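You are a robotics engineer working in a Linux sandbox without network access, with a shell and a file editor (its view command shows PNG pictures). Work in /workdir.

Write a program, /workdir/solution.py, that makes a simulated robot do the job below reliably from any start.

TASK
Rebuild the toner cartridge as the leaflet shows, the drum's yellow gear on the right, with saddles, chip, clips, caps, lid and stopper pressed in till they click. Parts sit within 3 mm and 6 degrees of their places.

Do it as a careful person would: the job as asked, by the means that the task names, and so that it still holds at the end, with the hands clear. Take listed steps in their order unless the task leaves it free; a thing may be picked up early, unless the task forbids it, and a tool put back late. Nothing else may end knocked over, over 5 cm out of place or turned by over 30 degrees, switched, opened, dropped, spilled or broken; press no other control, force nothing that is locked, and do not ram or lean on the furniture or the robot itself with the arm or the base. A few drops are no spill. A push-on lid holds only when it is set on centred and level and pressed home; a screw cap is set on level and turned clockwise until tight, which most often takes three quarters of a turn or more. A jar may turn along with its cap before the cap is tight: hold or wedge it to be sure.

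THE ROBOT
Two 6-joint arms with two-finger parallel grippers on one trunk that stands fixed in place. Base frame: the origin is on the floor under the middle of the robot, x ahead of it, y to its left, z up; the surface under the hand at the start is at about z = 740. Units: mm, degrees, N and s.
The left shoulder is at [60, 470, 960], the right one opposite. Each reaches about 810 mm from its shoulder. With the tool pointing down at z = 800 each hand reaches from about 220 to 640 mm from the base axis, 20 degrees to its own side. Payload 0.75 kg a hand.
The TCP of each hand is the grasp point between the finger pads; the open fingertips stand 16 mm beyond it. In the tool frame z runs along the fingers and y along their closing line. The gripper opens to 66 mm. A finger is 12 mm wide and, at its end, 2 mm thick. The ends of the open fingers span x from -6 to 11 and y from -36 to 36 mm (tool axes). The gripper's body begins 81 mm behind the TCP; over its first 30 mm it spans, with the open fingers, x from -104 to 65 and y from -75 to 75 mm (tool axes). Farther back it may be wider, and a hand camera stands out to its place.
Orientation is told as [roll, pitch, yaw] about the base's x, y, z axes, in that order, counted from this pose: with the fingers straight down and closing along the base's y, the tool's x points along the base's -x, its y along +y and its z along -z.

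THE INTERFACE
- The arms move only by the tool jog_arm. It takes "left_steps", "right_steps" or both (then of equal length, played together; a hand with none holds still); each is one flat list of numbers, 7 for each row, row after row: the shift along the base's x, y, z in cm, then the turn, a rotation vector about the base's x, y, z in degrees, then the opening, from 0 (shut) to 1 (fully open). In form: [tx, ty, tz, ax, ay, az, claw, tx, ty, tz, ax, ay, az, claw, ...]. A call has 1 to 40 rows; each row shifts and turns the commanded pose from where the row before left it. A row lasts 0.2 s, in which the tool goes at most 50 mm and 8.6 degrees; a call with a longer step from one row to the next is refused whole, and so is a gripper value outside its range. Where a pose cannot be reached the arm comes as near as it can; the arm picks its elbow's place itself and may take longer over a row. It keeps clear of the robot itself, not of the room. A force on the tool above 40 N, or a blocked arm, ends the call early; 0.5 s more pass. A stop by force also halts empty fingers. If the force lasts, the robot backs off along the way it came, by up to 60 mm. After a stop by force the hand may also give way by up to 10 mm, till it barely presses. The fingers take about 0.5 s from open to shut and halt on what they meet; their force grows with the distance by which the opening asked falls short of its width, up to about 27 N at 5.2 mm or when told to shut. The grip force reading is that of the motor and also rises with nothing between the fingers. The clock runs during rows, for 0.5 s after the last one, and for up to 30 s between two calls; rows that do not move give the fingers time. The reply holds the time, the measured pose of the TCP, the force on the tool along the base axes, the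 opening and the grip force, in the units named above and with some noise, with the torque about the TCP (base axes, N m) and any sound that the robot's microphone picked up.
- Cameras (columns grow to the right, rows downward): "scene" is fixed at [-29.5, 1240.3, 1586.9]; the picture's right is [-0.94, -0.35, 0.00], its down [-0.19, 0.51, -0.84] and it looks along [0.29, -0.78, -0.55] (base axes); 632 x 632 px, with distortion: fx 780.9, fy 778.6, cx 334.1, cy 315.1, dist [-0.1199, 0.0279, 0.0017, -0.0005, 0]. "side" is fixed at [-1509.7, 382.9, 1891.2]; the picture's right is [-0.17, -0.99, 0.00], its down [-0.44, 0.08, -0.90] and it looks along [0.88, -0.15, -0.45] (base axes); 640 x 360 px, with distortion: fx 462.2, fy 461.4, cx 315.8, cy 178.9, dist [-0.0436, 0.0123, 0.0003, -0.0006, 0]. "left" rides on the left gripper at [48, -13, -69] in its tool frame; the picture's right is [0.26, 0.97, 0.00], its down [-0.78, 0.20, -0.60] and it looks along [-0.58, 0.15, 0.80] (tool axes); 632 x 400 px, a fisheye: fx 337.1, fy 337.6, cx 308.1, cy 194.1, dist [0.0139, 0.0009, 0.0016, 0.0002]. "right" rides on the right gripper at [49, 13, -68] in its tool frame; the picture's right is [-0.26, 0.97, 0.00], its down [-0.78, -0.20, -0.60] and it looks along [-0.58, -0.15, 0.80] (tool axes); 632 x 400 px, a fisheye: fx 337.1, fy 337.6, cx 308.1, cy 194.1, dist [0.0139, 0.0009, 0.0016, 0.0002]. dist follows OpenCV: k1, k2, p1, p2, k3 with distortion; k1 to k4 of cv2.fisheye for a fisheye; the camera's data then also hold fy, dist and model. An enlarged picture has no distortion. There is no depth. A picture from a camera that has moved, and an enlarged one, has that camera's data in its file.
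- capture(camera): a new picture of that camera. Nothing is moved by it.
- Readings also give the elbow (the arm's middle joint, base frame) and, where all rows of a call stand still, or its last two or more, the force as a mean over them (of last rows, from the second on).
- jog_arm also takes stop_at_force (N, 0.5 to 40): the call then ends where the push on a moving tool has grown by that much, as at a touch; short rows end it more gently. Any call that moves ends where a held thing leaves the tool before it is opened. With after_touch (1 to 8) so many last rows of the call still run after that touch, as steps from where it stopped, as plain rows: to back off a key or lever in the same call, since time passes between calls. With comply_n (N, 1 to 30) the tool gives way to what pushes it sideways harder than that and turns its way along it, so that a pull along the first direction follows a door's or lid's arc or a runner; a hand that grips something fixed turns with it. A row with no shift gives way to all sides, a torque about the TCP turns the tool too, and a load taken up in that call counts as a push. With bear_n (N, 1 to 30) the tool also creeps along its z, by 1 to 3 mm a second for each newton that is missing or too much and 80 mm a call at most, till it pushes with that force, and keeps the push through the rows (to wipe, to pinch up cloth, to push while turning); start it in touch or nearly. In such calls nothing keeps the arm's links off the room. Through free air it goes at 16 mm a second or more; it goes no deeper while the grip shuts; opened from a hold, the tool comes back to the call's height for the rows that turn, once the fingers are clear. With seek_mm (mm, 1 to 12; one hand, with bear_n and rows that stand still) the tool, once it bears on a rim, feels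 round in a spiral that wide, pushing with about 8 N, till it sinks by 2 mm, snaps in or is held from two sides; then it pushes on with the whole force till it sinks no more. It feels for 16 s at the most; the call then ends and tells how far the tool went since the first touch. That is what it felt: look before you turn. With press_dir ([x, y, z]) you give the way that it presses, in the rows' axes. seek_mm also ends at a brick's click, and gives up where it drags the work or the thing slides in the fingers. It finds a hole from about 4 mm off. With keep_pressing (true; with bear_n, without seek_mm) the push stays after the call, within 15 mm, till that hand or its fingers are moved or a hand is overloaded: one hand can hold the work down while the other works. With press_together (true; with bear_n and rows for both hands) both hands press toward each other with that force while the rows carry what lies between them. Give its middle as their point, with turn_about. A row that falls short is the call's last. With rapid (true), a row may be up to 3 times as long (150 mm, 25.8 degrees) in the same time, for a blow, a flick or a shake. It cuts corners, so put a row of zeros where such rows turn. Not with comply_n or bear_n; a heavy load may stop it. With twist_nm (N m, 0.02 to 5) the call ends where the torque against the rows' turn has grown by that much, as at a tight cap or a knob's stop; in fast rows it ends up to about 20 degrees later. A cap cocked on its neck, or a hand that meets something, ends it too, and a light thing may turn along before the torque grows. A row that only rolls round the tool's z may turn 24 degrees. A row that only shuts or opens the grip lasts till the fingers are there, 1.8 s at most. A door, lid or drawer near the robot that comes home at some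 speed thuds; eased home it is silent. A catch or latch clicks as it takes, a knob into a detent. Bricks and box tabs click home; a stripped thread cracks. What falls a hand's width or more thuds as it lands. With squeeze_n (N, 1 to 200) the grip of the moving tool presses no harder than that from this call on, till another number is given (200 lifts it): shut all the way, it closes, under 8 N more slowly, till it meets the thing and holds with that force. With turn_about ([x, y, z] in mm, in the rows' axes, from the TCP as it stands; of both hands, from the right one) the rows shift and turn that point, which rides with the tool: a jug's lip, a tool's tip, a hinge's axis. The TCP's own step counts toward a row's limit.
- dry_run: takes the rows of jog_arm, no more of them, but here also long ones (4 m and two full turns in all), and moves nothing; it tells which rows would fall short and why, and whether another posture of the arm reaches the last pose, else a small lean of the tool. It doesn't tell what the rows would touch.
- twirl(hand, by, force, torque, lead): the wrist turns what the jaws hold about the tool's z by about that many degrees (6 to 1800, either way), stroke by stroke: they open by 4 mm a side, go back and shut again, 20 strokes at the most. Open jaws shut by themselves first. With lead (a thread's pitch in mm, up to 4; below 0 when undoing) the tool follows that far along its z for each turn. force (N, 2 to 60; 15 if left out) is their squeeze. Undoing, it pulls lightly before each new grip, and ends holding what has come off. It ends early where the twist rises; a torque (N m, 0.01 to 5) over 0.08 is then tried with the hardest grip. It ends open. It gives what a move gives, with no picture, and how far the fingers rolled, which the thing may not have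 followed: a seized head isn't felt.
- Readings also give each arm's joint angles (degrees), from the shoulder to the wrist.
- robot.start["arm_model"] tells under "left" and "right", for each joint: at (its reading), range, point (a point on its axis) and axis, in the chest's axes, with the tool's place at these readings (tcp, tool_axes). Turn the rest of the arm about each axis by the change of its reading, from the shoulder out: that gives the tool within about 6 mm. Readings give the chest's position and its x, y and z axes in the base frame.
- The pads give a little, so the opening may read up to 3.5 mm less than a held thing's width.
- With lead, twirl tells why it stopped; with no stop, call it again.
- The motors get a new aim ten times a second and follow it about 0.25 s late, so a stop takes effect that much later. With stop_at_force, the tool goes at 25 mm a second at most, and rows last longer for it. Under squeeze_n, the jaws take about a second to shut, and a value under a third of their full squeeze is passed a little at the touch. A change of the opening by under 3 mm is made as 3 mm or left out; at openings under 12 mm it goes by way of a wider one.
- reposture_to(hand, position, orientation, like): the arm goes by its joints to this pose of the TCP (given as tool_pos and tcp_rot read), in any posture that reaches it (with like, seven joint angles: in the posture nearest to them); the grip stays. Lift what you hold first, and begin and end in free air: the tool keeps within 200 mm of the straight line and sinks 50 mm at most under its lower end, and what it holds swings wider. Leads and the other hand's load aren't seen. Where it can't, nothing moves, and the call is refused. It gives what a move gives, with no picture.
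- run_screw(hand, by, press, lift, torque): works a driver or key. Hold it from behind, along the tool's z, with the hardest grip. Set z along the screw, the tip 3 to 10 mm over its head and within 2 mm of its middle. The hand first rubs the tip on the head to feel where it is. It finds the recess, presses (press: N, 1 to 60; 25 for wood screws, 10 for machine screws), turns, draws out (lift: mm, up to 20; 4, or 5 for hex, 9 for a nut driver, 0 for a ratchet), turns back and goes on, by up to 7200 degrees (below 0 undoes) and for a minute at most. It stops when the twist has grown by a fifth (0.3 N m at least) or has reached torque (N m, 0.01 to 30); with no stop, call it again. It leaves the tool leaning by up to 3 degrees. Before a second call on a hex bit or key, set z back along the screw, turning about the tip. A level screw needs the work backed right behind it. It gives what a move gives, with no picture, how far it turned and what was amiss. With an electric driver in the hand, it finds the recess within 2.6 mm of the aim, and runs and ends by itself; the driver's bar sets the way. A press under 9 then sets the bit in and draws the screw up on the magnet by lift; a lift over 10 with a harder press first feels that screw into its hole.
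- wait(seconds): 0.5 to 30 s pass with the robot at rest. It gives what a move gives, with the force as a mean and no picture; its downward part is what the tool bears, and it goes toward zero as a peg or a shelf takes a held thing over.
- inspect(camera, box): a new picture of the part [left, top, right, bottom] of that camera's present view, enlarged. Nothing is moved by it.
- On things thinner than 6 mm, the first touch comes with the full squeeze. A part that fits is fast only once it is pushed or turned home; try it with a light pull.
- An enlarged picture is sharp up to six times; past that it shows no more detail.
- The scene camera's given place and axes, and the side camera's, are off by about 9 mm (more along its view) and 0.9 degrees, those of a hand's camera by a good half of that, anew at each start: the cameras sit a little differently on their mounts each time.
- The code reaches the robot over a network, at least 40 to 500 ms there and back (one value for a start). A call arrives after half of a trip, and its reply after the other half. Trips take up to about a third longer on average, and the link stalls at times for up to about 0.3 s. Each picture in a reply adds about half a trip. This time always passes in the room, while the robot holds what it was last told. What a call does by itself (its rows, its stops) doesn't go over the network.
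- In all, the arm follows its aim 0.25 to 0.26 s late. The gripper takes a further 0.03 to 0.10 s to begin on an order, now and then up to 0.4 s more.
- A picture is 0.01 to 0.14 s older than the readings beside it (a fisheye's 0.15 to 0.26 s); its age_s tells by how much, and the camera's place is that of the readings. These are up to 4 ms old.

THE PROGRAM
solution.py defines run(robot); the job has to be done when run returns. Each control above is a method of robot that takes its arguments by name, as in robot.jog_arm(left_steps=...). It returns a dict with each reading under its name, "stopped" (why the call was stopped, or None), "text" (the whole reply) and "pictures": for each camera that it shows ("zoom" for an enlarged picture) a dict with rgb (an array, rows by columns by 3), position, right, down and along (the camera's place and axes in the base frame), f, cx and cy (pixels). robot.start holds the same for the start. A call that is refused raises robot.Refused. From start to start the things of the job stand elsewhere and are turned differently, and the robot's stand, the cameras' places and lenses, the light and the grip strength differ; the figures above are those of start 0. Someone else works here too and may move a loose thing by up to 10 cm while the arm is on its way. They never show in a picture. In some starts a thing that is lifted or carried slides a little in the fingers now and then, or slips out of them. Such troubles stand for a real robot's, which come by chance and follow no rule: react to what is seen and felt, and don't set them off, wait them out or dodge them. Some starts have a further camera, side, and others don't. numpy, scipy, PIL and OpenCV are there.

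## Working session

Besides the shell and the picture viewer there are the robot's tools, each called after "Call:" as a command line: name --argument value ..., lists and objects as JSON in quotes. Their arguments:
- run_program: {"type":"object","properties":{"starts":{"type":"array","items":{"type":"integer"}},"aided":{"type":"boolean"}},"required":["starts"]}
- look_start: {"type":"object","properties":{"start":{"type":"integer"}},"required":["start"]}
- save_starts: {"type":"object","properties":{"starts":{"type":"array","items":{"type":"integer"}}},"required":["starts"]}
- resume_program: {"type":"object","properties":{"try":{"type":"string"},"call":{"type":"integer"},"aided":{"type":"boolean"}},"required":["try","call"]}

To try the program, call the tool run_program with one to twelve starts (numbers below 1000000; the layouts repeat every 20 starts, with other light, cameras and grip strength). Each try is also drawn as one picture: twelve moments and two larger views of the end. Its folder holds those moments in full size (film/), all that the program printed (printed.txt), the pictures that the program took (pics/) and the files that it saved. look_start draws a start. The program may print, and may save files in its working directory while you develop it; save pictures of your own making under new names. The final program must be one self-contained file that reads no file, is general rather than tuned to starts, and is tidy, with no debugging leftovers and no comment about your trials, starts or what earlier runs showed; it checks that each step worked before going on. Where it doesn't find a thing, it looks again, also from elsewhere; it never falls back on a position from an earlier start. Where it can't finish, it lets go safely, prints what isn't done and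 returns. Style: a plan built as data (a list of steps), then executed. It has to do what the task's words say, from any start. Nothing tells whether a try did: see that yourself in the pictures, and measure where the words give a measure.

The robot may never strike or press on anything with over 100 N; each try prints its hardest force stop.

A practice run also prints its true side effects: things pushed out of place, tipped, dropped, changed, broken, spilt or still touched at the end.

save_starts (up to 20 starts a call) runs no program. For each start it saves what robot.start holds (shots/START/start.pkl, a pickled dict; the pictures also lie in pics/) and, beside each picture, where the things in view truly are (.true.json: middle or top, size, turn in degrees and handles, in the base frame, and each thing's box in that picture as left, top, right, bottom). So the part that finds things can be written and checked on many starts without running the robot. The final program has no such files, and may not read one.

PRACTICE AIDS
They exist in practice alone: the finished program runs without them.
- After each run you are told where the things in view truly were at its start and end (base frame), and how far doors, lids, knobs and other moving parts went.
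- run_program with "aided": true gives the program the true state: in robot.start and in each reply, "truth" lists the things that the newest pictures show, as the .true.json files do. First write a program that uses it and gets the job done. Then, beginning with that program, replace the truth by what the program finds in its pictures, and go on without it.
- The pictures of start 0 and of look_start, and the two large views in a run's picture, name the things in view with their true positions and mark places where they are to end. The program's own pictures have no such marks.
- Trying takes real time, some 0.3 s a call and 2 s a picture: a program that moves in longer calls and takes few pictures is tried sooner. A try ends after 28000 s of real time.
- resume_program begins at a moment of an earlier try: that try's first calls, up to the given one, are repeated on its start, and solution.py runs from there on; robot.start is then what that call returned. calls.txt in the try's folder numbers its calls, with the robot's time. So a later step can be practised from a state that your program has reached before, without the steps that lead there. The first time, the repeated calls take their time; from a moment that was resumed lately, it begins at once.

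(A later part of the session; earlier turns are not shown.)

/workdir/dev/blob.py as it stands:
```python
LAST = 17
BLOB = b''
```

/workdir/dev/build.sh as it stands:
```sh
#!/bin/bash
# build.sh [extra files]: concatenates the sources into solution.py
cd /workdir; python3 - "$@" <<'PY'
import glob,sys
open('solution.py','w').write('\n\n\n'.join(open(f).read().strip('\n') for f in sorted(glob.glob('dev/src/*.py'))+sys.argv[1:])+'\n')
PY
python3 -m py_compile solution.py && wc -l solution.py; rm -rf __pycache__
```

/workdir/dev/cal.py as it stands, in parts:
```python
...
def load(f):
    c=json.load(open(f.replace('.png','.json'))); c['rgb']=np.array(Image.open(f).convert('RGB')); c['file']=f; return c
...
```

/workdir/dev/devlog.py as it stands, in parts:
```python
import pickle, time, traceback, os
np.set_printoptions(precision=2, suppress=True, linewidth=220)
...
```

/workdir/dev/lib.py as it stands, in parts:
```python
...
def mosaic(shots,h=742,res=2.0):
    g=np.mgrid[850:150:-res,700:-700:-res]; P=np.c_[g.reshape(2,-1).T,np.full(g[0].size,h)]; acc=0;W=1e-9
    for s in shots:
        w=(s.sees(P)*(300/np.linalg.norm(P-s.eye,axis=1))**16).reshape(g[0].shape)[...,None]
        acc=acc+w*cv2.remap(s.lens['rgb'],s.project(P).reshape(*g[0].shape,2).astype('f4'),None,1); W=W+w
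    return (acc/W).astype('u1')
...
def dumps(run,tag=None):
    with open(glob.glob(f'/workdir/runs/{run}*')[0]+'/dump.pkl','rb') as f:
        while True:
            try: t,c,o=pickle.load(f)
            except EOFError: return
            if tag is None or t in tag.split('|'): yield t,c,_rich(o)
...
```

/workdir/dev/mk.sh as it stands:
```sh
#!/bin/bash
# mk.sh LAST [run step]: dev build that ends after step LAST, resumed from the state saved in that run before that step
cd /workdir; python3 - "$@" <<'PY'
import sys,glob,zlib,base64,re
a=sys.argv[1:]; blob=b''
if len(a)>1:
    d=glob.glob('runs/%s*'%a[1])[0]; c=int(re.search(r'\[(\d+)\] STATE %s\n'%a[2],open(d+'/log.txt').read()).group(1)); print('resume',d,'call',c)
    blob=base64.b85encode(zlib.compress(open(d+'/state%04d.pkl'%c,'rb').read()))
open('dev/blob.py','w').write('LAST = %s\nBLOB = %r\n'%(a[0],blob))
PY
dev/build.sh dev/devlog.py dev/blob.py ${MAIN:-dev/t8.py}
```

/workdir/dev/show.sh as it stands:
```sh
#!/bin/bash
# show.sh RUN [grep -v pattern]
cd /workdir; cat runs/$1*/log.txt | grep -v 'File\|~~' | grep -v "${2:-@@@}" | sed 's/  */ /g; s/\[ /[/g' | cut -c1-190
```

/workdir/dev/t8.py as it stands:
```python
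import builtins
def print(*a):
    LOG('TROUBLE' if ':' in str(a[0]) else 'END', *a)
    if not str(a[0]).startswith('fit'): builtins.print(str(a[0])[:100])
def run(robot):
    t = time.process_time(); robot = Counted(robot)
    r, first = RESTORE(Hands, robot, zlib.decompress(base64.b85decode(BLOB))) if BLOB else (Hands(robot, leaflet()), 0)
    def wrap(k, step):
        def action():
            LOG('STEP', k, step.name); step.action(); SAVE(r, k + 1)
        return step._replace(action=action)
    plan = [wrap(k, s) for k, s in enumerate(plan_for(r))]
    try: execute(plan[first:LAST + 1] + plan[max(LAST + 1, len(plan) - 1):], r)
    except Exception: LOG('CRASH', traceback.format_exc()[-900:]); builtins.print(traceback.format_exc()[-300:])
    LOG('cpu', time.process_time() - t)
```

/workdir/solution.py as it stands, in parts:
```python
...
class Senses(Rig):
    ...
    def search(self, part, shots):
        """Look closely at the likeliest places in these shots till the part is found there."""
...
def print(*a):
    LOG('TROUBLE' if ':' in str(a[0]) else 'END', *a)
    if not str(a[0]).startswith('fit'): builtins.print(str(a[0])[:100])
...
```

Call:
run_program --starts '[40,41,42,43]'

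```text
start 40: the program crashed; ended at 0 s after 0 calls; force stops 0; side effects: none; picture: runs/035_start40/film.png
truly, at the start (base frame, mm): cartridge shell middle [531.0, 76.0, 763.0], turned -92.0 degrees; charge roller middle [326.0, 401.0, 762.0], turned -108.0 degrees; toner auger middle [375.0, 385.0, 763.0], turned -108.0 degrees; developer roller middle [425.0, 369.0, 763.0], turned -108.0 degrees; imaging drum middle [577.0, 350.0, 752.0], turned 63.0 degrees; drum wiper middle [333.0, -227.0, 746.0], turned 117.0 degrees; drum cover middle [602.0, -261.0, 745.0], turned 91.0 degrees; white roller saddle middle [333.0, 179.0, 746.0], turned -5.0 degrees; wiper clip middle [405.0, 7.0, 746.0], turned -111.0 degrees; bearing cap middle [306.0, 88.0, 746.0], turned 177.0 degrees; blue roller saddle middle [407.0, 72.0, 746.0], turned -114.0 degrees; wiper clip middle [271.0, -43.0, 746.0], turned -69.0 degrees; bearing cap middle [294.0, 15.0, 746.0], turned -168.0 degrees; counter chip middle [406.0, 145.0, 744.0], turned 63.0 degrees; hopper lid middle [494.0, -241.0, 750.0], turned -86.0 degrees; hopper stopper middle [363.0, 7.0, 750.0], turned 155.0 degrees
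truly, at the end (base frame, mm): cartridge shell middle [531.0, 76.0, 763.0], turned -92.0 degrees; charge roller middle [326.0, 401.0, 762.0], turned -108.0 degrees; toner auger middle [375.0, 385.0, 763.0], turned -108.0 degrees; developer roller middle [425.0, 369.0, 763.0], turned -108.0 degrees; imaging drum middle [577.0, 350.0, 752.0], turned 63.0 degrees; drum wiper middle [333.0, -227.0, 746.0], turned 117.0 degrees; drum cover middle [602.0, -261.0, 745.0], turned 91.0 degrees; white roller saddle middle [333.0, 179.0, 746.0], turned -5.0 degrees; wiper clip middle [405.0, 7.0, 746.0], turned -111.0 degrees; bearing cap middle [306.0, 88.0, 746.0], turned 177.0 degrees; blue roller saddle middle [407.0, 72.0, 746.0], turned -114.0 degrees; wiper clip middle [271.0, -43.0, 746.0], turned -69.0 degrees; bearing cap middle [294.0, 15.0, 746.0], turned -168.0 degrees; counter chip middle [406.0, 145.0, 744.0], turned 63.0 degrees; hopper lid middle [494.0, -241.0, 750.0], turned -86.0 degrees; hopper stopper middle [363.0, 7.0, 750.0], turned 155.0 degrees
Traceback (most recent call last):
  File "solution.py", line 1805, in run
    try: execute(plan[first:LAST + 1] + plan[max(LAST + 1, len(plan) - 1):], r)
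         ~~~~~~~^^^^^^^^^^^^^^^^^^^^^^^^^^^^^^^^^^^^^^^^^^^^^^^^^^^^^^^^^^^^^^^
  File "solution.py", line 1719, in execute
    if not succeeds(step, hands):
           ~~~~~~~~^^^^^^^^^^^^^
  File "solution.py", line 1710, in succeeds
    step.action()
    ~~~~~~~~~~~^^
  File "solution.py", line 1802, in action
    LOG('STEP', k, step.name); step.action(); SAVE(r, k + 1)
    ~~~^^^^^^^^^^^^^^^^^^^^^^
  File "solution.py", line 1736, in LOG
    with open('log.txt', 'a') as f: print('[%d]' % CALLS[0], *[round(float(x), 2) if isinstance(x, (float, np.floating)) else x for x in a], file=f)
                                    ~~~~~^^^^^^^^^^^^^^^^^^^^^^^^^^^^^^^^^^^^^^^^^^^^^^^^^^^^^^^^^^^^^^^^^^^^^^^^^^^^^^^^^^^^^^^^^^^^^^^^^^^^^^^^^^^
TypeError: print() got an unexpected keyword argument 'file'

During handling of the above exception, another exception occurred:

Traceback (most recent call last):
  File "solution.py", line 1806, in run
    except Exception: LOG('CRASH', traceback.format_exc()[-900:]); builtins.print(traceback.format_exc()[-300:])
                      ~~~^^^^^^^^^^^^^^^^^^^^^^^^^^^^^^^^^^^^^^^^
  File "solution.py", line 1736, in LOG
    with open('log.txt', 'a') as f: print('[%d]' % CALLS[0], *[round(float(x), 2) if isinstance(x, (float, np.floating)) else x for x in a], file=f)
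                                    ~~~~~^^^^^^^^^^^^^^^^^^^^^^^^^^^^^^^^^^^^^^^^^^^^^^^^^^^^^^^^^^^^^^^^^^^^^^^^^^^^^^^^^^^^^^^^^^^^^^^^^^^^^^^^^^^
TypeError: print() got an unexpected keyword argument 'file'

start 41: the program crashed; ended at 0 s after 0 calls; force stops 0; side effects: none; picture: runs/035_start41/film.png
truly, at the start (base frame, mm): cartridge shell middle [498.0, -10.0, 763.0], turned -89.0 degrees; charge roller middle [386.0, 292.0, 762.0], turned -82.0 degrees; toner auger middle [438.0, 299.0, 763.0], turned -82.0 degrees; developer roller middle [490.0, 306.0, 763.0], turned -82.0 degrees; imaging drum middle [541.0, 313.0, 768.0], turned -82.0 degrees; drum wiper middle [330.0, -389.0, 746.0], turned -79.0 degrees; drum cover middle [593.0, -389.0, 745.0], turned -127.0 degrees; white roller saddle middle [337.0, 136.0, 746.0], turned 143.0 degrees; wiper clip middle [398.0, -5.0, 746.0], turned -85.0 degrees; bearing cap middle [215.0, 45.0, 746.0], turned 151.0 degrees; blue roller saddle middle [305.0, -9.0, 746.0], turned 21.0 degrees; wiper clip middle [233.0, -78.0, 746.0], turned 22.0 degrees; bearing cap middle [318.0, -149.0, 746.0], turned -71.0 degrees; counter chip middle [359.0, 77.0, 744.0], turned 129.0 degrees; hopper lid middle [410.0, -310.0, 750.0], turned -90.0 degrees; hopper stopper middle [387.0, -133.0, 750.0], turned 106.0 degrees
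truly, at the end (base frame, mm): cartridge shell middle [498.0, -10.0, 763.0], turned -89.0 degrees; charge roller middle [386.0, 292.0, 762.0], turned -82.0 degrees; toner auger middle [438.0, 299.0, 763.0], turned -82.0 degrees; developer roller middle [490.0, 306.0, 763.0], turned -82.0 degrees; imaging drum middle [541.0, 313.0, 768.0], turned -82.0 degrees; drum wiper middle [330.0, -389.0, 746.0], turned -79.0 degrees; drum cover middle [593.0, -389.0, 745.0], turned -127.0 degrees; white roller saddle middle [337.0, 136.0, 746.0], turned 143.0 degrees; wiper clip middle [398.0, -5.0, 746.0], turned -85.0 degrees; bearing cap middle [215.0, 45.0, 746.0], turned 151.0 degrees; blue roller saddle middle [305.0, -9.0, 746.0], turned 21.0 degrees; wiper clip middle [233.0, -78.0, 746.0], turned 22.0 degrees; bearing cap middle [318.0, -149.0, 746.0], turned -71.0 degrees; counter chip middle [359.0, 77.0, 744.0], turned 129.0 degrees; hopper lid middle [410.0, -310.0, 750.0], turned -90.0 degrees; hopper stopper middle [387.0, -133.0, 750.0], turned 106.0 degrees
Traceback (most recent call last):
  File "solution.py", line 1805, in run
    try: execute(plan[first:LAST + 1] + plan[max(LAST + 1, len(plan) - 1):], r)
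         ~~~~~~~^^^^^^^^^^^^^^^^^^^^^^^^^^^^^^^^^^^^^^^^^^^^^^^^^^^^^^^^^^^^^^^
  File "solution.py", line 1719, in execute
    if not succeeds(step, hands):
           ~~~~~~~~^^^^^^^^^^^^^
  File "solution.py", line 1710, in succeeds
    step.action()
    ~~~~~~~~~~~^^
  File "solution.py", line 1802, in action
    LOG('STEP', k, step.name); step.action(); SAVE(r, k + 1)
    ~~~^^^^^^^^^^^^^^^^^^^^^^
  File "solution.py", line 1736, in LOG
    with open('log.txt', 'a') as f: print('[%d]' % CALLS[0], *[round(float(x), 2) if isinstance(x, (float, np.floating)) else x for x in a], file=f)
                                    ~~~~~^^^^^^^^^^^^^^^^^^^^^^^^^^^^^^^^^^^^^^^^^^^^^^^^^^^^^^^^^^^^^^^^^^^^^^^^^^^^^^^^^^^^^^^^^^^^^^^^^^^^^^^^^^^
TypeError: print() got an unexpected keyword argument 'file'

During handling of the above exception, another exception occurred:

Traceback (most recent call last):
  File "solution.py", line 1806, in run
    except Exception: LOG('CRASH', traceback.format_exc()[-900:]); builtins.print(traceback.format_exc()[-300:])
                      ~~~^^^^^^^^^^^^^^^^^^^^^^^^^^^^^^^^^^^^^^^^
  File "solution.py", line 1736, in LOG
    with open('log.txt', 'a') as f: print('[%d]' % CALLS[0], *[round(float(x), 2) if isinstance(x, (float, np.floating)) else x for x in a], file=f)
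                                    ~~~~~^^^^^^^^^^^^^^^^^^^^^^^^^^^^^^^^^^^^^^^^^^^^^^^^^^^^^^^^^^^^^^^^^^^^^^^^^^^^^^^^^^^^^^^^^^^^^^^^^^^^^^^^^^^
TypeError: print() got an unexpected keyword argument 'file'

start 42: the program crashed; ended at 0 s after 0 calls; force stops 0; side effects: none; picture: runs/035_start42/film.png
truly, at the start (base frame, mm): cartridge shell middle [539.0, -137.0, 763.0], turned -107.0 degrees; charge roller middle [437.0, 168.0, 762.0], turned -83.0 degrees; toner auger middle [489.0, 174.0, 763.0], turned -83.0 degrees; developer roller middle [540.0, 180.0, 763.0], turned -83.0 degrees; imaging drum middle [635.0, 256.0, 752.0], turned -58.0 degrees; drum wiper middle [327.0, -387.0, 746.0], turned 87.0 degrees; drum cover middle [659.0, -421.0, 745.0], turned 28.0 degrees; white roller saddle middle [331.0, 6.0, 746.0], turned 166.0 degrees; wiper clip middle [352.0, -107.0, 746.0], turned 167.0 degrees; bearing cap middle [311.0, -93.0, 746.0], turned -7.0 degrees; blue roller saddle middle [401.0, -32.0, 747.0], turned -80.0 degrees; wiper clip middle [392.0, -230.0, 746.0], turned 140.0 degrees; bearing cap middle [340.0, -163.0, 746.0], turned -7.0 degrees; counter chip middle [395.0, -87.0, 744.0], turned 68.0 degrees; hopper lid middle [446.0, -470.0, 750.0], turned -83.0 degrees; hopper stopper middle [379.0, -360.0, 750.0], turned -96.0 degrees
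truly, at the end (base frame, mm): cartridge shell middle [539.0, -137.0, 763.0], turned -107.0 degrees; charge roller middle [437.0, 168.0, 762.0], turned -83.0 degrees; toner auger middle [489.0, 174.0, 763.0], turned -83.0 degrees; developer roller middle [540.0, 180.0, 763.0], turned -83.0 degrees; imaging drum middle [635.0, 256.0, 752.0], turned -58.0 degrees; drum wiper middle [327.0, -387.0, 746.0], turned 87.0 degrees; drum cover middle [659.0, -421.0, 745.0], turned 28.0 degrees; white roller saddle middle [331.0, 6.0, 746.0], turned 166.0 degrees; wiper clip middle [352.0, -107.0, 746.0], turned 167.0 degrees; bearing cap middle [311.0, -93.0, 746.0], turned -7.0 degrees; blue roller saddle middle [401.0, -32.0, 747.0], turned -80.0 degrees; wiper clip middle [392.0, -230.0, 746.0], turned 140.0 degrees; bearing cap middle [340.0, -163.0, 746.0], turned -7.0 degrees; counter chip middle [395.0, -87.0, 744.0], turned 68.0 degrees; hopper lid middle [446.0, -470.0, 750.0], turned -83.0 degrees; hopper stopper middle [379.0, -360.0, 750.0], turned -96.0 degrees
Traceback (most recent call last):
  File "solution.py", line 1805, in run
    try: execute(plan[first:LAST + 1] + plan[max(LAST + 1, len(plan) - 1):], r)
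         ~~~~~~~^^^^^^^^^^^^^^^^^^^^^^^^^^^^^^^^^^^^^^^^^^^^^^^^^^^^^^^^^^^^^^^
  File "solution.py", line 1719, in execute
    if not succeeds(step, hands):
           ~~~~~~~~^^^^^^^^^^^^^
  File "solution.py", line 1710, in succeeds
    step.action()
    ~~~~~~~~~~~^^
  File "solution.py", line 1802, in action
    LOG('STEP', k, step.name); step.action(); SAVE(r, k + 1)
    ~~~^^^^^^^^^^^^^^^^^^^^^^
  File "solution.py", line 1736, in LOG
    with open('log.txt', 'a') as f: print('[%d]' % CALLS[0], *[round(float(x), 2) if isinstance(x, (float, np.floating)) else x for x in a], file=f)
                                    ~~~~~^^^^^^^^^^^^^^^^^^^^^^^^^^^^^^^^^^^^^^^^^^^^^^^^^^^^^^^^^^^^^^^^^^^^^^^^^^^^^^^^^^^^^^^^^^^^^^^^^^^^^^^^^^^
TypeError: print() got an unexpected keyword argument 'file'

During handling of the above exception, another exception occurred:

Traceback (most recent call last):
  File "solution.py", line 1806, in run
    except Exception: LOG('CRASH', traceback.format_exc()[-900:]); builtins.print(traceback.format_exc()[-300:])
                      ~~~^^^^^^^^^^^^^^^^^^^^^^^^^^^^^^^^^^^^^^^^
  File "solution.py", line 1736, in LOG
    with open('log.txt', 'a') as f: print('[%d]' % CALLS[0], *[round(float(x), 2) if isinstance(x, (float, np.floating)) else x for x in a], file=f)
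                                    ~~~~~^^^^^^^^^^^^^^^^^^^^^^^^^^^^^^^^^^^^^^^^^^^^^^^^^^^^^^^^^^^^^^^^^^^^^^^^^^^^^^^^^^^^^^^^^^^^^^^^^^^^^^^^^^^
TypeError: print() got an unexpected keyword argument 'file'

start 43: the program crashed; ended at 0 s after 0 calls; force stops 0; side effects: none; picture: runs/035_start43/film.png
truly, at the start (base frame, mm): cartridge shell middle [531.0, 5.0, 763.0], turned -87.0 degrees; charge roller middle [461.0, 291.0, 762.0], turned -70.0 degrees; toner auger middle [510.0, 309.0, 763.0], turned -70.0 degrees; developer roller middle [559.0, 327.0, 763.0], turned -70.0 degrees; imaging drum middle [608.0, 344.0, 768.0], turned -70.0 degrees; drum wiper middle [404.0, -422.0, 746.0], turned 106.0 degrees; drum cover middle [693.0, -427.0, 745.0], turned 119.0 degrees; white roller saddle middle [353.0, 20.0, 746.0], turned -63.0 degrees; wiper clip middle [403.0, -63.0, 746.0], turned -89.0 degrees; bearing cap middle [314.0, 129.0, 746.0], turned -42.0 degrees; blue roller saddle middle [428.0, 136.0, 747.0], turned -103.0 degrees; wiper clip middle [419.0, -99.0, 746.0], turned -146.0 degrees; bearing cap middle [363.0, -97.0, 746.0], turned -8.0 degrees; counter chip middle [389.0, 31.0, 751.0], turned -97.0 degrees; hopper lid middle [510.0, -310.0, 750.0], turned -90.0 degrees; hopper stopper middle [442.0, -266.0, 750.0], turned 72.0 degrees
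truly, at the end (base frame, mm): cartridge shell middle [531.0, 5.0, 763.0], turned -87.0 degrees; charge roller middle [461.0, 291.0, 762.0], turned -70.0 degrees; toner auger middle [510.0, 309.0, 763.0], turned -70.0 degrees; developer roller middle [559.0, 327.0, 763.0], turned -70.0 degrees; imaging drum middle [608.0, 344.0, 768.0], turned -70.0 degrees; drum wiper middle [404.0, -422.0, 746.0], turned 106.0 degrees; drum cover middle [693.0, -427.0, 745.0], turned 119.0 degrees; white roller saddle middle [353.0, 20.0, 746.0], turned -63.0 degrees; wiper clip middle [403.0, -63.0, 746.0], turned -89.0 degrees; bearing cap middle [314.0, 129.0, 746.0], turned -42.0 degrees; blue roller saddle middle [428.0, 136.0, 747.0], turned -103.0 degrees; wiper clip middle [419.0, -99.0, 746.0], turned -146.0 degrees; bearing cap middle [363.0, -97.0, 746.0], turned -8.0 degrees; counter chip middle [389.0, 31.0, 751.0], turned -97.0 degrees; hopper lid middle [510.0, -310.0, 750.0], turned -90.0 degrees; hopper stopper middle [442.0, -266.0, 750.0], turned 72.0 degrees
Traceback (most recent call last):
  File "solution.py", line 1805, in run
    try: execute(plan[first:LAST + 1] + plan[max(LAST + 1, len(plan) - 1):], r)
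         ~~~~~~~^^^^^^^^^^^^^^^^^^^^^^^^^^^^^^^^^^^^^^^^^^^^^^^^^^^^^^^^^^^^^^^
  File "solution.py", line 1719, in execute
    if not succeeds(step, hands):
           ~~~~~~~~^^^^^^^^^^^^^
  File "solution.py", line 1710, in succeeds
    step.action()
    ~~~~~~~~~~~^^
  File "solution.py", line 1802, in action
    LOG('STEP', k, step.name); step.action(); SAVE(r, k + 1)
    ~~~^^^^^^^^^^^^^^^^^^^^^^
  File "solution.py", line 1736, in LOG
    with open('log.txt', 'a') as f: print('[%d]' % CALLS[0], *[round(float(x), 2) if isinstance(x, (float, np.floating)) else x for x in a], file=f)
                                    ~~~~~^^^^^^^^^^^^^^^^^^^^^^^^^^^^^^^^^^^^^^^^^^^^^^^^^^^^^^^^^^^^^^^^^^^^^^^^^^^^^^^^^^^^^^^^^^^^^^^^^^^^^^^^^^^
TypeError: print() got an unexpected keyword argument 'file'

During handling of the above exception, another exception occurred:

Traceback (most recent call last):
  File "solution.py", line 1806, in run
    except Exception: LOG('CRASH', traceback.format_exc()[-900:]); builtins.print(traceback.format_exc()[-300:])
                      ~~~^^^^^^^^^^^^^^^^^^^^^^^^^^^^^^^^^^^^^^^^
  File "solution.py", line 1736, in LOG
    with open('log.txt', 'a') as f: print('[%d]' % CALLS[0], *[round(float(x), 2) if isinstance(x, (float, np.floating)) else x for x in a], file=f)
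                                    ~~~~~^^^^^^^^^^^^^^^^^^^^^^^^^^^^^^^^^^^^^^^^^^^^^^^^^^^^^^^^^^^^^^^^^^^^^^^^^^^^^^^^^^^^^^^^^^^^^^^^^^^^^^^^^^^
TypeError: print() got an unexpected keyword argument 'file'
```

```bash
cd /workdir; export OMP_NUM_THREADS=1 OPENBLAS_NUM_THREADS=1
sed -i "s/with open('log.txt', 'a') as f: print(/with open('log.txt', 'a') as f: builtins.print(/; s/^import pickle, time, traceback, os/import pickle, time, traceback, os, builtins/" dev/devlog.py
cat > dev/smoke.py <<'EOF'
"""Run solution.py against a stub robot with perfect kinematics and constant pictures; also list undefined names."""
import pickle,runpy,os,sys,numpy as np,symtable,builtins,time
from scipy.spatial.transform import Rotation as R
src=open('/workdir/solution.py').read(); top=symtable.symtable(src,'s','exec'); G={s.get_name() for s in top.get_symbols() if s.is_assigned() or s.is_imported() or s.is_namespace()}|set(dir(builtins))
def walk(t):
    for s in t.get_symbols():
        if s.is_global() and s.is_referenced() and s.get_name() not in G: print('UNDEFINED',s.get_name(),'in',t.get_name())
        if t.get_type()=='function' and s.is_local() and not s.is_referenced() and s.get_name() not in('_','self') and not any(s.get_name() in c.get_frees() for c in t.get_children() if c.get_type()=='function'): print('unused',s.get_name(),'in',t.get_name())
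    for c in t.get_children(): walk(c)
walk(top)
import re
for a in sorted(set(re.findall(r'self\.(\w+)\(',src))):
    if not re.search(r'def %s\('%a,src): print('no method',a)
class Stub:
    class Refused(Exception): pass
    def __init__(s): s.start=pickle.load(open('/workdir/shots/0/start.pkl','rb')); s.now=dict(s.start,stopped=None,text=''); s.n=0
    def jog_arm(s,**k):
        s.now=dict(s.now)
        for h in('left','right'):
            for r in np.reshape(k.get(h+'_steps',[]),(-1,7)):
                s.now[h+'_tool_pos']=np.array(s.now[h+'_tool_pos'])+r[:3]*10
                s.now[h+'_tcp_rot']=(R.from_rotvec(r[3:6],degrees=True)*R.from_euler('xyz',s.now[h+'_tcp_rot'],degrees=True)).as_euler('xyz',degrees=True); s.now[h+'_finger_gap']=r[6]*66
        return s.now
    def capture(s,camera): return s.now
    def inspect(s,camera,box): return dict(s.now,pictures=dict(zoom=s.now['pictures'][camera]))
os.makedirs('/tmp/smoke',exist_ok=True); os.chdir('/tmp/smoke'); os.system('rm -f *')
if len(sys.argv)<2: runpy.run_path('/workdir/solution.py')['run'](Stub()); os.system('tail -n 5 log.txt')
EOF
dev/mk.sh 17; time python3 dev/smoke.py
```

```text
1807 solution.py
[137]     SAID ['']
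[138]     SAID ['']
[138] STATE 18
[138] TROUBLE Not done: calibrate the arms on the shell, look the table over, fit the chip, fit the white saddle, fit the blue saddle, fit the charge roller, fit the developer roller, fit the drum, fit the auger, fit the lid, fit the wiper, fit the stopper, fit the cap, fit the cap, fit the clip, fit the clip, fit the cover, draw the hands back.
[138] cpu 27.26
unused flip in mirrored
unused same in sample_edges
unused .0 in genexpr
unused plane in sample_faces
unused v in sample_faces
unused centre in sample_faces
unused .0 in genexpr
unused x in pocket
unused y in pocket
unused half_x in pocket
unused half_y in pocket
unused section in pocket
unused middle in section
unused half in section
unused k in section
unused axis in about
unused through in about
unused .0 in genexpr
unused y in along
unused z in along
unused width in along
unused gap in __init__
unused eye in outline
unused tool in fingers
unused gap in fingers
unused margin in fingers
unused local in jacobian
unused claw in play
unused total in paints
unused pull in edge_terms
unused loose in fit_all
unused owner in fit_all
unused found in fit_all
unused shots in best_fit
unused reach in best_fit
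unused but in things
unused .0 in genexpr
unused target in viewpoints
unused leans in viewpoints
unused spins in viewpoints
unused half_x in grid_over
unused half_y in grid_over
unused attempt in measure_mount
unused .0 in genexpr
unused .0 in genexpr
unused spread in shell_in
unused .0 in genexpr
unused .0 in genexpr
unused arm in sameness
unused poses in sameness
unused .0 in genexpr
unused pose in misfits
unused errors in misfits
unused .0 in genexpr
unused known in search
unused .0 in genexpr
unused .0 in genexpr
unused .0 in genexpr
unused .0 in genexpr
unused .0 in genexpr
unused .0 in genexpr
unused .0 in genexpr
unused .0 in genexpr
unused step in track
unused rests in spots
unused .0 in genexpr
unused .0 in genexpr
unused .0 in genexpr
unused .0 in genexpr
unused part in watch
unused turned in watch
unused .0 in genexpr
unused .0 in genexpr
unused s in persistent_id
unused start in RESTORE
unused s in persistent_load
unused .0 in genexpr
unused wrap in run
calibrate the arms on the shell: the left camera cannot make out the shell
calibrate the arms on the shell: the left camera cannot make out the shell
calibrate the arms on the shell: the left camera cannot make out the shell
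Not done: calibrate the arms on the shell, look the table over, fit the chip, fit the white saddle, 
real	0m29.246s
user	0m28.695s
sys	0m0.357s
```

```bash
cd /workdir; sed -i "/print('unused'/d" dev/smoke.py
```

```text
(no output)
```

Call:
run_program --starts '[40,41,42,43]'

```text
start 40: the program ran to its end; ended at 2547 s after 634 calls; force stops 0; side effects: none; picture: runs/036_start40/film.png
truly, at the start (base frame, mm): cartridge shell middle [531.0, 76.0, 763.0], turned -92.0 degrees; charge roller middle [326.0, 401.0, 762.0], turned -108.0 degrees; toner auger middle [375.0, 385.0, 763.0], turned -108.0 degrees; developer roller middle [425.0, 369.0, 763.0], turned -108.0 degrees; imaging drum middle [577.0, 350.0, 752.0], turned 63.0 degrees; drum wiper middle [333.0, -227.0, 746.0], turned 117.0 degrees; drum cover middle [602.0, -261.0, 745.0], turned 91.0 degrees; white roller saddle middle [333.0, 179.0, 746.0], turned -5.0 degrees; wiper clip middle [405.0, 7.0, 746.0], turned -111.0 degrees; bearing cap middle [306.0, 88.0, 746.0], turned 177.0 degrees; blue roller saddle middle [407.0, 72.0, 746.0], turned -114.0 degrees; wiper clip middle [271.0, -43.0, 746.0], turned -69.0 degrees; bearing cap middle [294.0, 15.0, 746.0], turned -168.0 degrees; counter chip middle [406.0, 145.0, 744.0], turned 63.0 degrees; hopper lid middle [494.0, -241.0, 750.0], turned -86.0 degrees; hopper stopper middle [363.0, 7.0, 750.0], turned 155.0 degrees
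truly, at the end (base frame, mm): cartridge shell middle [531.0, 76.0, 763.0], turned -92.0 degrees; charge roller middle [326.0, 401.0, 762.0], turned -108.0 degrees; toner auger middle [375.0, 385.0, 763.0], turned -108.0 degrees; developer roller middle [425.0, 369.0, 763.0], turned -108.0 degrees; imaging drum middle [577.0, 350.0, 752.0], turned 63.0 degrees; drum wiper middle [333.0, -227.0, 746.0], turned 117.0 degrees; drum cover middle [602.0, -261.0, 745.0], turned 91.0 degrees; white roller saddle middle [333.0, 179.0, 746.0], turned -5.0 degrees; wiper clip middle [405.0, 7.0, 746.0], turned -111.0 degrees; bearing cap middle [306.0, 88.0, 746.0], turned 177.0 degrees; blue roller saddle middle [407.0, 72.0, 746.0], turned -114.0 degrees; wiper clip middle [271.0, -43.0, 746.0], turned -69.0 degrees; bearing cap middle [294.0, 15.0, 746.0], turned -168.0 degrees; counter chip middle [406.0, 145.0, 744.0], turned 63.0 degrees; hopper lid middle [494.0, -241.0, 750.0], turned -86.0 degrees; hopper stopper middle [363.0, 7.0, 750.0], turned 155.0 degrees
Not done: fit the chip, fit the white saddle, fit the blue saddle, fit the charge roller, fit the de

start 41: the program ran to its end; ended at 4824 s after 1415 calls; force stops 0; side effects: none; picture: runs/036_start41/film.png
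truly, at the start (base frame, mm): cartridge shell middle [498.0, -10.0, 763.0], turned -89.0 degrees; charge roller middle [386.0, 292.0, 762.0], turned -82.0 degrees; toner auger middle [438.0, 299.0, 763.0], turned -82.0 degrees; developer roller middle [490.0, 306.0, 763.0], turned -82.0 degrees; imaging drum middle [541.0, 313.0, 768.0], turned -82.0 degrees; drum wiper middle [330.0, -389.0, 746.0], turned -79.0 degrees; drum cover middle [593.0, -389.0, 745.0], turned -127.0 degrees; white roller saddle middle [337.0, 136.0, 746.0], turned 143.0 degrees; wiper clip middle [398.0, -5.0, 746.0], turned -85.0 degrees; bearing cap middle [215.0, 45.0, 746.0], turned 151.0 degrees; blue roller saddle middle [305.0, -9.0, 746.0], turned 21.0 degrees; wiper clip middle [233.0, -78.0, 746.0], turned 22.0 degrees; bearing cap middle [318.0, -149.0, 746.0], turned -71.0 degrees; counter chip middle [359.0, 77.0, 744.0], turned 129.0 degrees; hopper lid middle [410.0, -310.0, 750.0], turned -90.0 degrees; hopper stopper middle [387.0, -133.0, 750.0], turned 106.0 degrees
truly, at the end (base frame, mm): cartridge shell middle [404.0, -18.0, 763.0], turned -90.0 degrees; charge roller middle [385.0, -19.0, 756.0], turned 90.0 degrees; developer roller middle [418.0, -18.0, 767.0], turned 90.0 degrees; imaging drum middle [397.0, -19.0, 772.0], turned -90.0 degrees; drum wiper middle [370.0, -19.0, 776.0], turned -90.0 degrees; drum cover middle [593.0, -389.0, 745.0], turned -127.0 degrees; white roller saddle middle [416.0, -39.0, 751.0], turned 49.0 degrees; wiper clip middle [484.0, -276.0, 746.0], turned -158.0 degrees; bearing cap middle [405.0, 109.0, 790.0], turned 90.0 degrees; blue roller saddle middle [386.0, -126.0, 751.0], turned 90.0 degrees; wiper clip middle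 [344.0, 79.0, 746.0], turned 169.0 degrees; bearing cap middle [405.0, -146.0, 790.0], turned 91.0 degrees; counter chip middle [345.0, 52.0, 755.0], turned 90.0 degrees; hopper lid middle [453.0, -18.0, 777.0], turned -90.0 degrees; hopper stopper middle [453.0, -103.0, 781.0], turned 14.0 degrees; roller rest middle [464.0, 303.0, 754.0], turned -82.0 degrees
Not done: fit the clip, fit the clip, fit the cover, draw the hands back.

start 42: the program ran to its end; ended at 856 s after 222 calls; force stops 0; side effects: none; picture: runs/036_start42/film.png
truly, at the start (base frame, mm): cartridge shell middle [539.0, -137.0, 763.0], turned -107.0 degrees; charge roller middle [437.0, 168.0, 762.0], turned -83.0 degrees; toner auger middle [489.0, 174.0, 763.0], turned -83.0 degrees; developer roller middle [540.0, 180.0, 763.0], turned -83.0 degrees; imaging drum middle [635.0, 256.0, 752.0], turned -58.0 degrees; drum wiper middle [327.0, -387.0, 746.0], turned 87.0 degrees; drum cover middle [659.0, -421.0, 745.0], turned 28.0 degrees; white roller saddle middle [331.0, 6.0, 746.0], turned 166.0 degrees; wiper clip middle [352.0, -107.0, 746.0], turned 167.0 degrees; bearing cap middle [311.0, -93.0, 746.0], turned -7.0 degrees; blue roller saddle middle [401.0, -32.0, 747.0], turned -80.0 degrees; wiper clip middle [392.0, -230.0, 746.0], turned 140.0 degrees; bearing cap middle [340.0, -163.0, 746.0], turned -7.0 degrees; counter chip middle [395.0, -87.0, 744.0], turned 68.0 degrees; hopper lid middle [446.0, -470.0, 750.0], turned -83.0 degrees; hopper stopper middle [379.0, -360.0, 750.0], turned -96.0 degrees
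truly, at the end (base frame, mm): cartridge shell middle [539.0, -137.0, 763.0], turned -107.0 degrees; charge roller middle [437.0, 168.0, 762.0], turned -83.0 degrees; toner auger middle [489.0, 174.0, 763.0], turned -83.0 degrees; developer roller middle [540.0, 180.0, 763.0], turned -83.0 degrees; imaging drum middle [635.0, 256.0, 752.0], turned -58.0 degrees; drum wiper middle [327.0, -387.0, 746.0], turned 87.0 degrees; drum cover middle [659.0, -421.0, 745.0], turned 28.0 degrees; white roller saddle middle [331.0, 6.0, 746.0], turned 166.0 degrees; wiper clip middle [352.0, -107.0, 746.0], turned 167.0 degrees; bearing cap middle [311.0, -93.0, 746.0], turned -7.0 degrees; blue roller saddle middle [401.0, -32.0, 747.0], turned -80.0 degrees; wiper clip middle [392.0, -230.0, 746.0], turned 140.0 degrees; bearing cap middle [340.0, -163.0, 746.0], turned -7.0 degrees; counter chip middle [395.0, -87.0, 744.0], turned 68.0 degrees; hopper lid middle [446.0, -470.0, 750.0], turned -83.0 degrees; hopper stopper middle [379.0, -360.0, 750.0], turned -96.0 degrees
Not done: fit the chip, fit the white saddle, fit the blue saddle, fit the charge roller, fit the de

start 43: the program ran to its end; ended at 680 s after 176 calls; force stops 0; side effects: none; picture: runs/036_start43/film.png
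truly, at the start (base frame, mm): cartridge shell middle [531.0, 5.0, 763.0], turned -87.0 degrees; charge roller middle [461.0, 291.0, 762.0], turned -70.0 degrees; toner auger middle [510.0, 309.0, 763.0], turned -70.0 degrees; developer roller middle [559.0, 327.0, 763.0], turned -70.0 degrees; imaging drum middle [608.0, 344.0, 768.0], turned -70.0 degrees; drum wiper middle [404.0, -422.0, 746.0], turned 106.0 degrees; drum cover middle [693.0, -427.0, 745.0], turned 119.0 degrees; white roller saddle middle [353.0, 20.0, 746.0], turned -63.0 degrees; wiper clip middle [403.0, -63.0, 746.0], turned -89.0 degrees; bearing cap middle [314.0, 129.0, 746.0], turned -42.0 degrees; blue roller saddle middle [428.0, 136.0, 747.0], turned -103.0 degrees; wiper clip middle [419.0, -99.0, 746.0], turned -146.0 degrees; bearing cap middle [363.0, -97.0, 746.0], turned -8.0 degrees; counter chip middle [389.0, 31.0, 751.0], turned -97.0 degrees; hopper lid middle [510.0, -310.0, 750.0], turned -90.0 degrees; hopper stopper middle [442.0, -266.0, 750.0], turned 72.0 degrees
truly, at the end (base frame, mm): cartridge shell middle [531.0, 5.0, 763.0], turned -87.0 degrees; charge roller middle [461.0, 291.0, 762.0], turned -70.0 degrees; toner auger middle [510.0, 309.0, 763.0], turned -70.0 degrees; developer roller middle [559.0, 327.0, 763.0], turned -70.0 degrees; imaging drum middle [608.0, 344.0, 768.0], turned -70.0 degrees; drum wiper middle [404.0, -422.0, 746.0], turned 106.0 degrees; drum cover middle [693.0, -427.0, 745.0], turned 119.0 degrees; white roller saddle middle [353.0, 20.0, 746.0], turned -63.0 degrees; wiper clip middle [403.0, -63.0, 746.0], turned -89.0 degrees; bearing cap middle [314.0, 129.0, 746.0], turned -42.0 degrees; blue roller saddle middle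 [428.0, 136.0, 747.0], turned -103.0 degrees; wiper clip middle [419.0, -99.0, 746.0], turned -146.0 degrees; bearing cap middle [363.0, -97.0, 746.0], turned -8.0 degrees; counter chip middle [389.0, 31.0, 751.0], turned -97.0 degrees; hopper lid middle [510.0, -310.0, 750.0], turned -90.0 degrees; hopper stopper middle [442.0, -266.0, 750.0], turned 72.0 degrees
Not done: fit the chip, fit the white saddle, fit the blue saddle, fit the charge roller, fit the de
```

```bash
cd /workdir; for s in 40 41 42 43; do echo == $s; grep -a 'TROUBLE\|SAID\|CRASH\|cpu' runs/036_start$s/log.txt | grep -v "heard: snap'\]$" | cut -c1-260; done
```

```text
== 40
[215] TROUBLE fit the chip: the white saddle is nowhere to be seen
[274] TROUBLE fit the chip: the white saddle is nowhere to be seen
[320] TROUBLE fit the chip: the white saddle is nowhere to be seen
[421] TROUBLE fit the chip: the cover is nowhere to be seen
[474] TROUBLE fit the chip: the cover is nowhere to be seen
[526] TROUBLE fit the chip: the cover is nowhere to be seen
[581] TROUBLE fit the chip: the cover is nowhere to be seen
[630] TROUBLE fit the chip: the cover is nowhere to be seen
[634] TROUBLE Not done: fit the chip, fit the white saddle, fit the blue saddle, fit the charge roller, fit the developer roller, fit the drum, fit the auger, fit the lid, fit the wiper, fit the stopper, fit the cap, fit the cap, fit the clip, fit the clip, fi
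[634] cpu 93.97
== 41
[303] TROUBLE fit the white saddle: the white saddle is not where it was
[353]     SAID ['heard: pop']
[449] TROUBLE fit the charge roller: the charge roller has not sunk into its seat
[486] TROUBLE fit the charge roller: the charge roller has not sunk into its seat
[527] TROUBLE fit the charge roller: the charge roller has not sunk into its seat
[599] TROUBLE fit the developer roller: the developer roller has not sunk into its seat
[830] TROUBLE fit the cap: the fingers met something beside the cap
[916] TROUBLE fit the cap: the cap is not where it was
[1083] TROUBLE fit the clip: the clip cannot be made out in the hand
[1140] TROUBLE fit the clip: the clip is nowhere to be seen
[1185] TROUBLE fit the clip: the clip is nowhere to be seen
[1232] TROUBLE fit the clip: the clip is nowhere to be seen
[1276] TROUBLE fit the clip: the clip is nowhere to be seen
[1320] TROUBLE fit the clip: the clip is nowhere to be seen
[1367] TROUBLE fit the clip: the clip is nowhere to be seen
[1411] TROUBLE fit the clip: the clip is nowhere to be seen
[1415] TROUBLE Not done: fit the clip, fit the clip, fit the cover, draw the hands back.
[1415] cpu 180.14
== 42
[187] TROUBLE fit the chip: no grasp takes the chip from where it lies to its place
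[192] TROUBLE fit the chip: no grasp takes the chip from where it lies to its place
[196] TROUBLE fit the chip: no grasp takes the chip from where it lies to its place
[200] TROUBLE fit the chip: no grasp takes the chip from where it lies to its place
[204] TROUBLE fit the chip: no grasp takes the chip from where it lies to its place
[208] TROUBLE fit the chip: no grasp takes the chip from where it lies to its place
[212] TROUBLE fit the chip: no grasp takes the chip from where it lies to its place
[216] TROUBLE fit the chip: no grasp takes the chip from where it lies to its place
[222] TROUBLE Not done: fit the chip, fit the white saddle, fit the blue saddle, fit the charge roller, fit the developer roller, fit the drum, fit the auger, fit the lid, fit the wiper, fit the stopper, fit the cap, fit the cap, fit the clip, fit the clip, fi
[222] cpu 48.36
== 43
[142] TROUBLE fit the chip: no grasp takes the chip from where it lies to its place
[146] TROUBLE fit the chip: no grasp takes the chip from where it lies to its place
[150] TROUBLE fit the chip: no grasp takes the chip from where it lies to its place
[154] TROUBLE fit the chip: no grasp takes the chip from where it lies to its place
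[158] TROUBLE fit the chip: no grasp takes the chip from where it lies to its place
[162] TROUBLE fit the chip: no grasp takes the chip from where it lies to its place
[166] TROUBLE fit the chip: no grasp takes the chip from where it lies to its place
[170] TROUBLE fit the chip: no grasp takes the chip from where it lies to its place
[176] TROUBLE Not done: fit the chip, fit the white saddle, fit the blue saddle, fit the charge roller, fit the developer roller, fit the drum, fit the auger, fit the lid, fit the wiper, fit the stopper, fit the cap, fit the cap, fit the clip, fit the clip, fi
[176] cpu 41.33
```

```bash
cd /workdir; for s in 40 41 42 43; do stat -c '%w %y %n' runs/036_start$s/solution.py runs/036_start$s/film.png runs/036_start$s/pics| cut -c12-19,47-55,72-; done; dev/show.sh 036_start40 'calib\|solved' | head -100
```

```text
18:35:46 18:35:46 runs/036_start40/solution.py
18:51:40 00:00:00 runs/036_start40/film.png
18:35:47 18:51:02 runs/036_start40/pics
18:35:46 18:35:46 runs/036_start41/solution.py
19:06:56 00:00:00 runs/036_start41/film.png
18:35:46 19:05:54 runs/036_start41/pics
18:35:46 18:35:46 runs/036_start42/solution.py
18:42:08 00:00:00 runs/036_start42/film.png
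18:35:46 18:41:45 runs/036_start42/pics
18:35:45 18:35:45 runs/036_start43/solution.py
18:40:58 00:00:00 runs/036_start43/film.png
18:35:45 18:40:36 runs/036_start43/pics
[5] mount left 0.99 [-5.69 6.4 7.75]
[6] mount right 1.0 [-6.12 -3.74 1.6 ]
[78] STATE 1
[78] STEP 1 look the table over
[119] edge 247.5 rack [401.63 376.6 750.09] 0.46
[119] candidate cover 0.45 [723.91 17.73 744.81]
[122] recognise cover 0.39 0.41 [731.78 38.22 744.76] [-0. -0. 1.] 81 [0.39 0.26 0.24]
[122] candidate cover 0.35 [744.03 51.83 744.8 ]
[125] recognise cover 0.22 0.3 [742.85 52.51 744.79] [-0. 0. 1.] -105 [0.26 0.26 0.22]
[125] candidate cover 0.34 [717.04 -25.38 744.79]
[127] recognise cover 0.25 0.31 [709.9 -8.45 744.77] [-0. -0. 1.] -99 [0.25 0.22 0.21]
[127] candidate cover 0.3 [705.34 -66.61 744.8 ]
[130] recognise cover 0.18 0.27 [688.07 -56.01 744.78] [-0. 0. 1.] 73 [0.19 0.18 0.16]
[130] candidate wiper 0.34 [333.56 -227.44 745.91]
[132] recognise wiper 0.81 0.6 [334.82 -225.75 746.05] [0. 0. 1.] 117 [0.81 0.81 0.26]
[132] candidate lid 0.63 [495.12 -240.32 750.41]
[134] recognise lid 0.84 0.74 [495.12 -240.37 750.73] [-0. -0. 1.] -85 [0.84 0.84 0.55]
[134] candidate auger 0.39 [758.14 -7.45 746.49]
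[134] candidate auger 0.38 [708.84 209.31 746.52]
[136] recognise auger 0.35 0.01 [708.91 209.57 746.55] [-0. 0. 1.] -99 [0.35 0.27 0.25]
[136] candidate auger 0.33 [375.36 385.16 762.6 ]
[138] recognise auger 0.76 0.51 [376.35 384.86 762.65] [-0. 0. 1.] -108 [0.77 0.76 0.76]
[138] candidate drum 0.81 [577.66 350.8 752.09]
[140] recognise drum 0.84 0.92 [577.72 351. 752.29] [0. 0. 1.] 63 [0.84 0.84 0.84]
[140] candidate developer roller 0.67 [425.26 368.94 763.13]
[142] recognise developer roller 0.79 0.62 [425.9 368.85 763.28] [0. -0. 1.] 72 [0.79 0.79 0.79]
[142] candidate charge roller 0.7 [326.12 400.96 762.09]
[144] recognise charge roller 0.86 0.92 [326.95 400.77 762.27] [-0. 0. 1.] -107 [0.86 0.86 0.86]
[144] background {-400: 570, -340: 570, -280: 570, -220: 570, -160: 570, -100: 670, -40: 670, 20: 690, 80: 710, 140: 710, 200: 710, 260: 730}
[144] candidate chip 0.56 [407.5 145. 744.07]
[146] recognise chip 0.76 0.61 [408.12 145.08 743.85] [-0. -1. -0.] -116 [0.76 0.76 0.76 0.76 0.71 0.71]
[146] candidate white saddle 0.33 [252.5 355. 747.5]
[148] recognise white saddle 0.38 0.0 [236.46 367.96 747.49] [-0. 0. -1.] -1 [0.38 0.38 0.33 0.33 0.32 0.31]
[148] candidate white saddle 0.27 [255. 340. 747.5]
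[150] recognise white saddle 0.24 0.06 [248.83 341.59 747. ] [0. 1. -0.] -178 [0.24 0.24 0.23 0.2 0.18 0.17]
[150] candidate white saddle 0.25 [252.5 297.5 747.5]
[152] recognise white saddle 0.41 0.0 [236.98 288.89 747.51] [0. -0. -1.] 180 [0.41 0.4 0.36 0.33 0.29 0.26]
[152] candidate white saddle 0.22 [297.5 162.5 747.5]
[154] recognise white saddle 0.17 0.0 [316.15 173.77 747. ] [-0. 1. 0.] -66 [0.17 0.17 0.16 0.15 0.15 0.15]
[154] candidate blue saddle 0.91 [407.5 70. 747.5]
[156] recognise blue saddle 0.98 0.96 [409.32 70.57 745.82] [1. 0. 0.] -176 [0.98 0.98 0.98 0.54 0.53 0.48]
[156] candidate stopper 0.94 [367.5 7.5 750.45]
[158] recognise stopper 0.93 0.99 [364.16 7.58 750.6 ] [0. 0. 1.] 6 [0.93 0.92 0.42 0.42 0.4 0.4 ]
[158] candidate cap 0.8 [312.5 87.5 750.45]
[160] recognise cap 0.87 0.95 [307.84 87.46 745.77] [1. -0. 0.] 2 [0.87 0.87 0.4 0.38 0.37 0.36]
[160] candidate cap 0.8 [300. 15. 750.45]
[162] recognise cap 0.84 0.95 [295.47 14.3 745.8 ] [1. 0. 0.] -12 [0.84 0.84 0.7 0.47 0.45 0.34]
[162] candidate clip 0.26 [407.5 7.5 746.5]
[164] recognise clip 0.95 0.65 [406.84 7.68 746.67] [0. -0. 1.] 0 [0.95 0.94 0.94 0.89 0.48 0.48]
[164] candidate clip 0.23 [280. -40. 746.5]
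[166] recognise clip 0.93 0.86 [273.28 -42.43 746.59] [-0. 0. 1.] -147 [0.93 0.93 0.88 0.5 0.47 0.46]
[166] STATE 2
[166] STEP 2 fit the chip
[168] find shell 0.71 [-0.53 0.48 0.1 0.16 0.14 -0.02]
[206] candidate white saddle 0.37 [452.5 -85. 747.5]
[209] recognise white saddle 0.07 0.0 [465.22 -96.78 747.5 ] [0. 0. -1.] 109 [0.07 0.07 0.06 0.05 0.05 0.05]
[209] candidate white saddle 0.37 [372.5 577.5 746. ]
[211] recognise white saddle 0.03 0.0 [369.97 593.19 746. ] [1. 0. -0.] -14 [0.03 0.03 0.02 0.02 0.02 0.02]
[211] candidate white saddle 0.35 [282.5 525. 746. ]
[213] recognise white saddle 0.04 0.0 [285.06 523.79 747. ] [-0. 1. -0.] -172 [0.04 0.03 0.03 0.03 0.03 0.03]
[213] candidate white saddle 0.34 [382.5 565. 746. ]
[215] recognise white saddle 0.05 0.0 [375.08 562.23 747. ] [0. 1. 0.] 144 [0.05 0.03 0.03 0.03 0.02 0.02]
[215] TROUBLE fit the chip: the white saddle is nowhere to be seen
[217] STEP 2 fit the chip
[219] find shell 0.7 [1.13 -0.5 0.44 -0.02 0.07 0.01]
[265] candidate white saddle 0.28 [437.5 102.5 747.5]
[268] recognise white saddle 0.13 0.0 [457.44 111.53 747.5 ] [0. 0. 1.] 90 [0.13 0.12 0.12 0.09 0.08 0.08]
[268] candidate white saddle 0.23 [395. 220. 746.]
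[270] recognise white saddle 0.04 0.0 [383.38 235.25 746. ] [1. -0. -0.] -61 [0.04 0.03 0.03 0.03 0.03 0.03]
[270] candidate white saddle 0.22 [412.5 185. 746. ]
[272] recognise white saddle 0.11 0.0 [410.28 169.61 747.5 ] [0. 0. -1.] 61 [0.11 0.11 0.1 0.1 0.09 0.09]
[272] candidate white saddle 0.22 [257.5 -400. 746. ]
[274] recognise white saddle 0.47 0.0 [236.44 -396.51 746.99] [0. 1. -0.] -180 [0.47 0.45 0.44 0.39 0.39 0.25]
[274] TROUBLE fit the chip: the white saddle is nowhere to be seen
[276] STEP 2 fit the chip
[278] find shell 0.7 [-1.46 0.45 -0.24 0.19 0.15 0.06]
[312] candidate white saddle 0.34 [335. 177.5 746. ]
[314] recognise white saddle 0.86 0.1 [335.19 178.3 745.96] [1. 0. 0.] -88 [0.86 0.86 0.86 0.85 0.85 0.72]
[314] candidate white saddle 0.23 [450. -267.5 746. ]
[316] recognise white saddle 0.14 0.0 [464.02 -252.69 747.5 ] [-0. 0. 1.] 94 [0.14 0.13 0.11 0.1 0.1 0.1 ]
[316] candidate white saddle 0.22 [300. 562.5 747.5]
[318] recognise white saddle 0.03 0.0 [302.08 575.92 747.5 ] [-0. -0. -1.] 166 [0.03 0.02 0.02 0.02 0.02 0.02]
[318] candidate white saddle 0.2 [437.5 -237.5 746. ]
[320] recognise white saddle 0.05 0.0 [453.5 -235.31 747.5 ] [-0. 0. -1.] 4 [0.05 0.05 0.04 0.04 0.04 0.04]
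[320] TROUBLE fit the chip: the white saddle is nowhere to be seen
[322] STEP 2 fit the chip
[325] find shell 0.7 [0.93 -1. 0.18 -0.11 0.15 0. ]
[366] candidate white saddle 0.31 [337.5 175. 747.5]
[368] recognise white saddle 0.84 0.33 [335.32 178.29 745.96] [1. 0. 0.] -66 [0.84 0.84 0.84 0.66 0.55 0.46]
[412] candidate cover 0.43 [725.85 45.32 744.82]
[415] recognise cover 0.33 0.37 [717.09 46.53 744.91] [0. -0. 1.] 73 [0.33 0.31 0.3 ]
[415] candidate cover 0.29 [708.56 -77.98 744.82]
[417] recognise cover 0.43 0.26 [714.09 -61.38 744.71] [-0. 0. 1.] 81 [0.43 0.4 0.17]
[417] candidate cover 0.29 [711.48 -13.42 744.8 ]
[419] recognise cover 0.22 0.34 [702.19 0.26 744.79] [-0. -0. 1.] -106 [0.22 0.2 0.18]
[419] candidate cover 0.29 [755.45 132.3 744.82]
[421] recognise cover 0.27 0.36 [735.5 131.8 744.82] [0. 0. 1.] 74 [0.27 0.26 0.23]
[421] TROUBLE fit the chip: the cover is nowhere to be seen
[423] STEP 2 fit the chip
[425] find shell 0.7 [-1.93 1.39 -0.52 0.25 0.32 -0.11]
```

```bash
cd /workdir; export OMP_NUM_THREADS=1 OPENBLAS_NUM_THREADS=1; cat > dev/t_a.py <<'EOF'
exec(open('/workdir/dev/lib.py').read())
run=sys.argv[1]
shots=next(dumps(run,'survey'))[2]
m=mosaic(shots,res=1.4)
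Image.fromarray(m).save('/workdir/dev/m.png'); print(len(shots),m.shape)
EOF
python3 dev/t_a.py 036_start40
```

```text
14 (501, 1001, 3)
```

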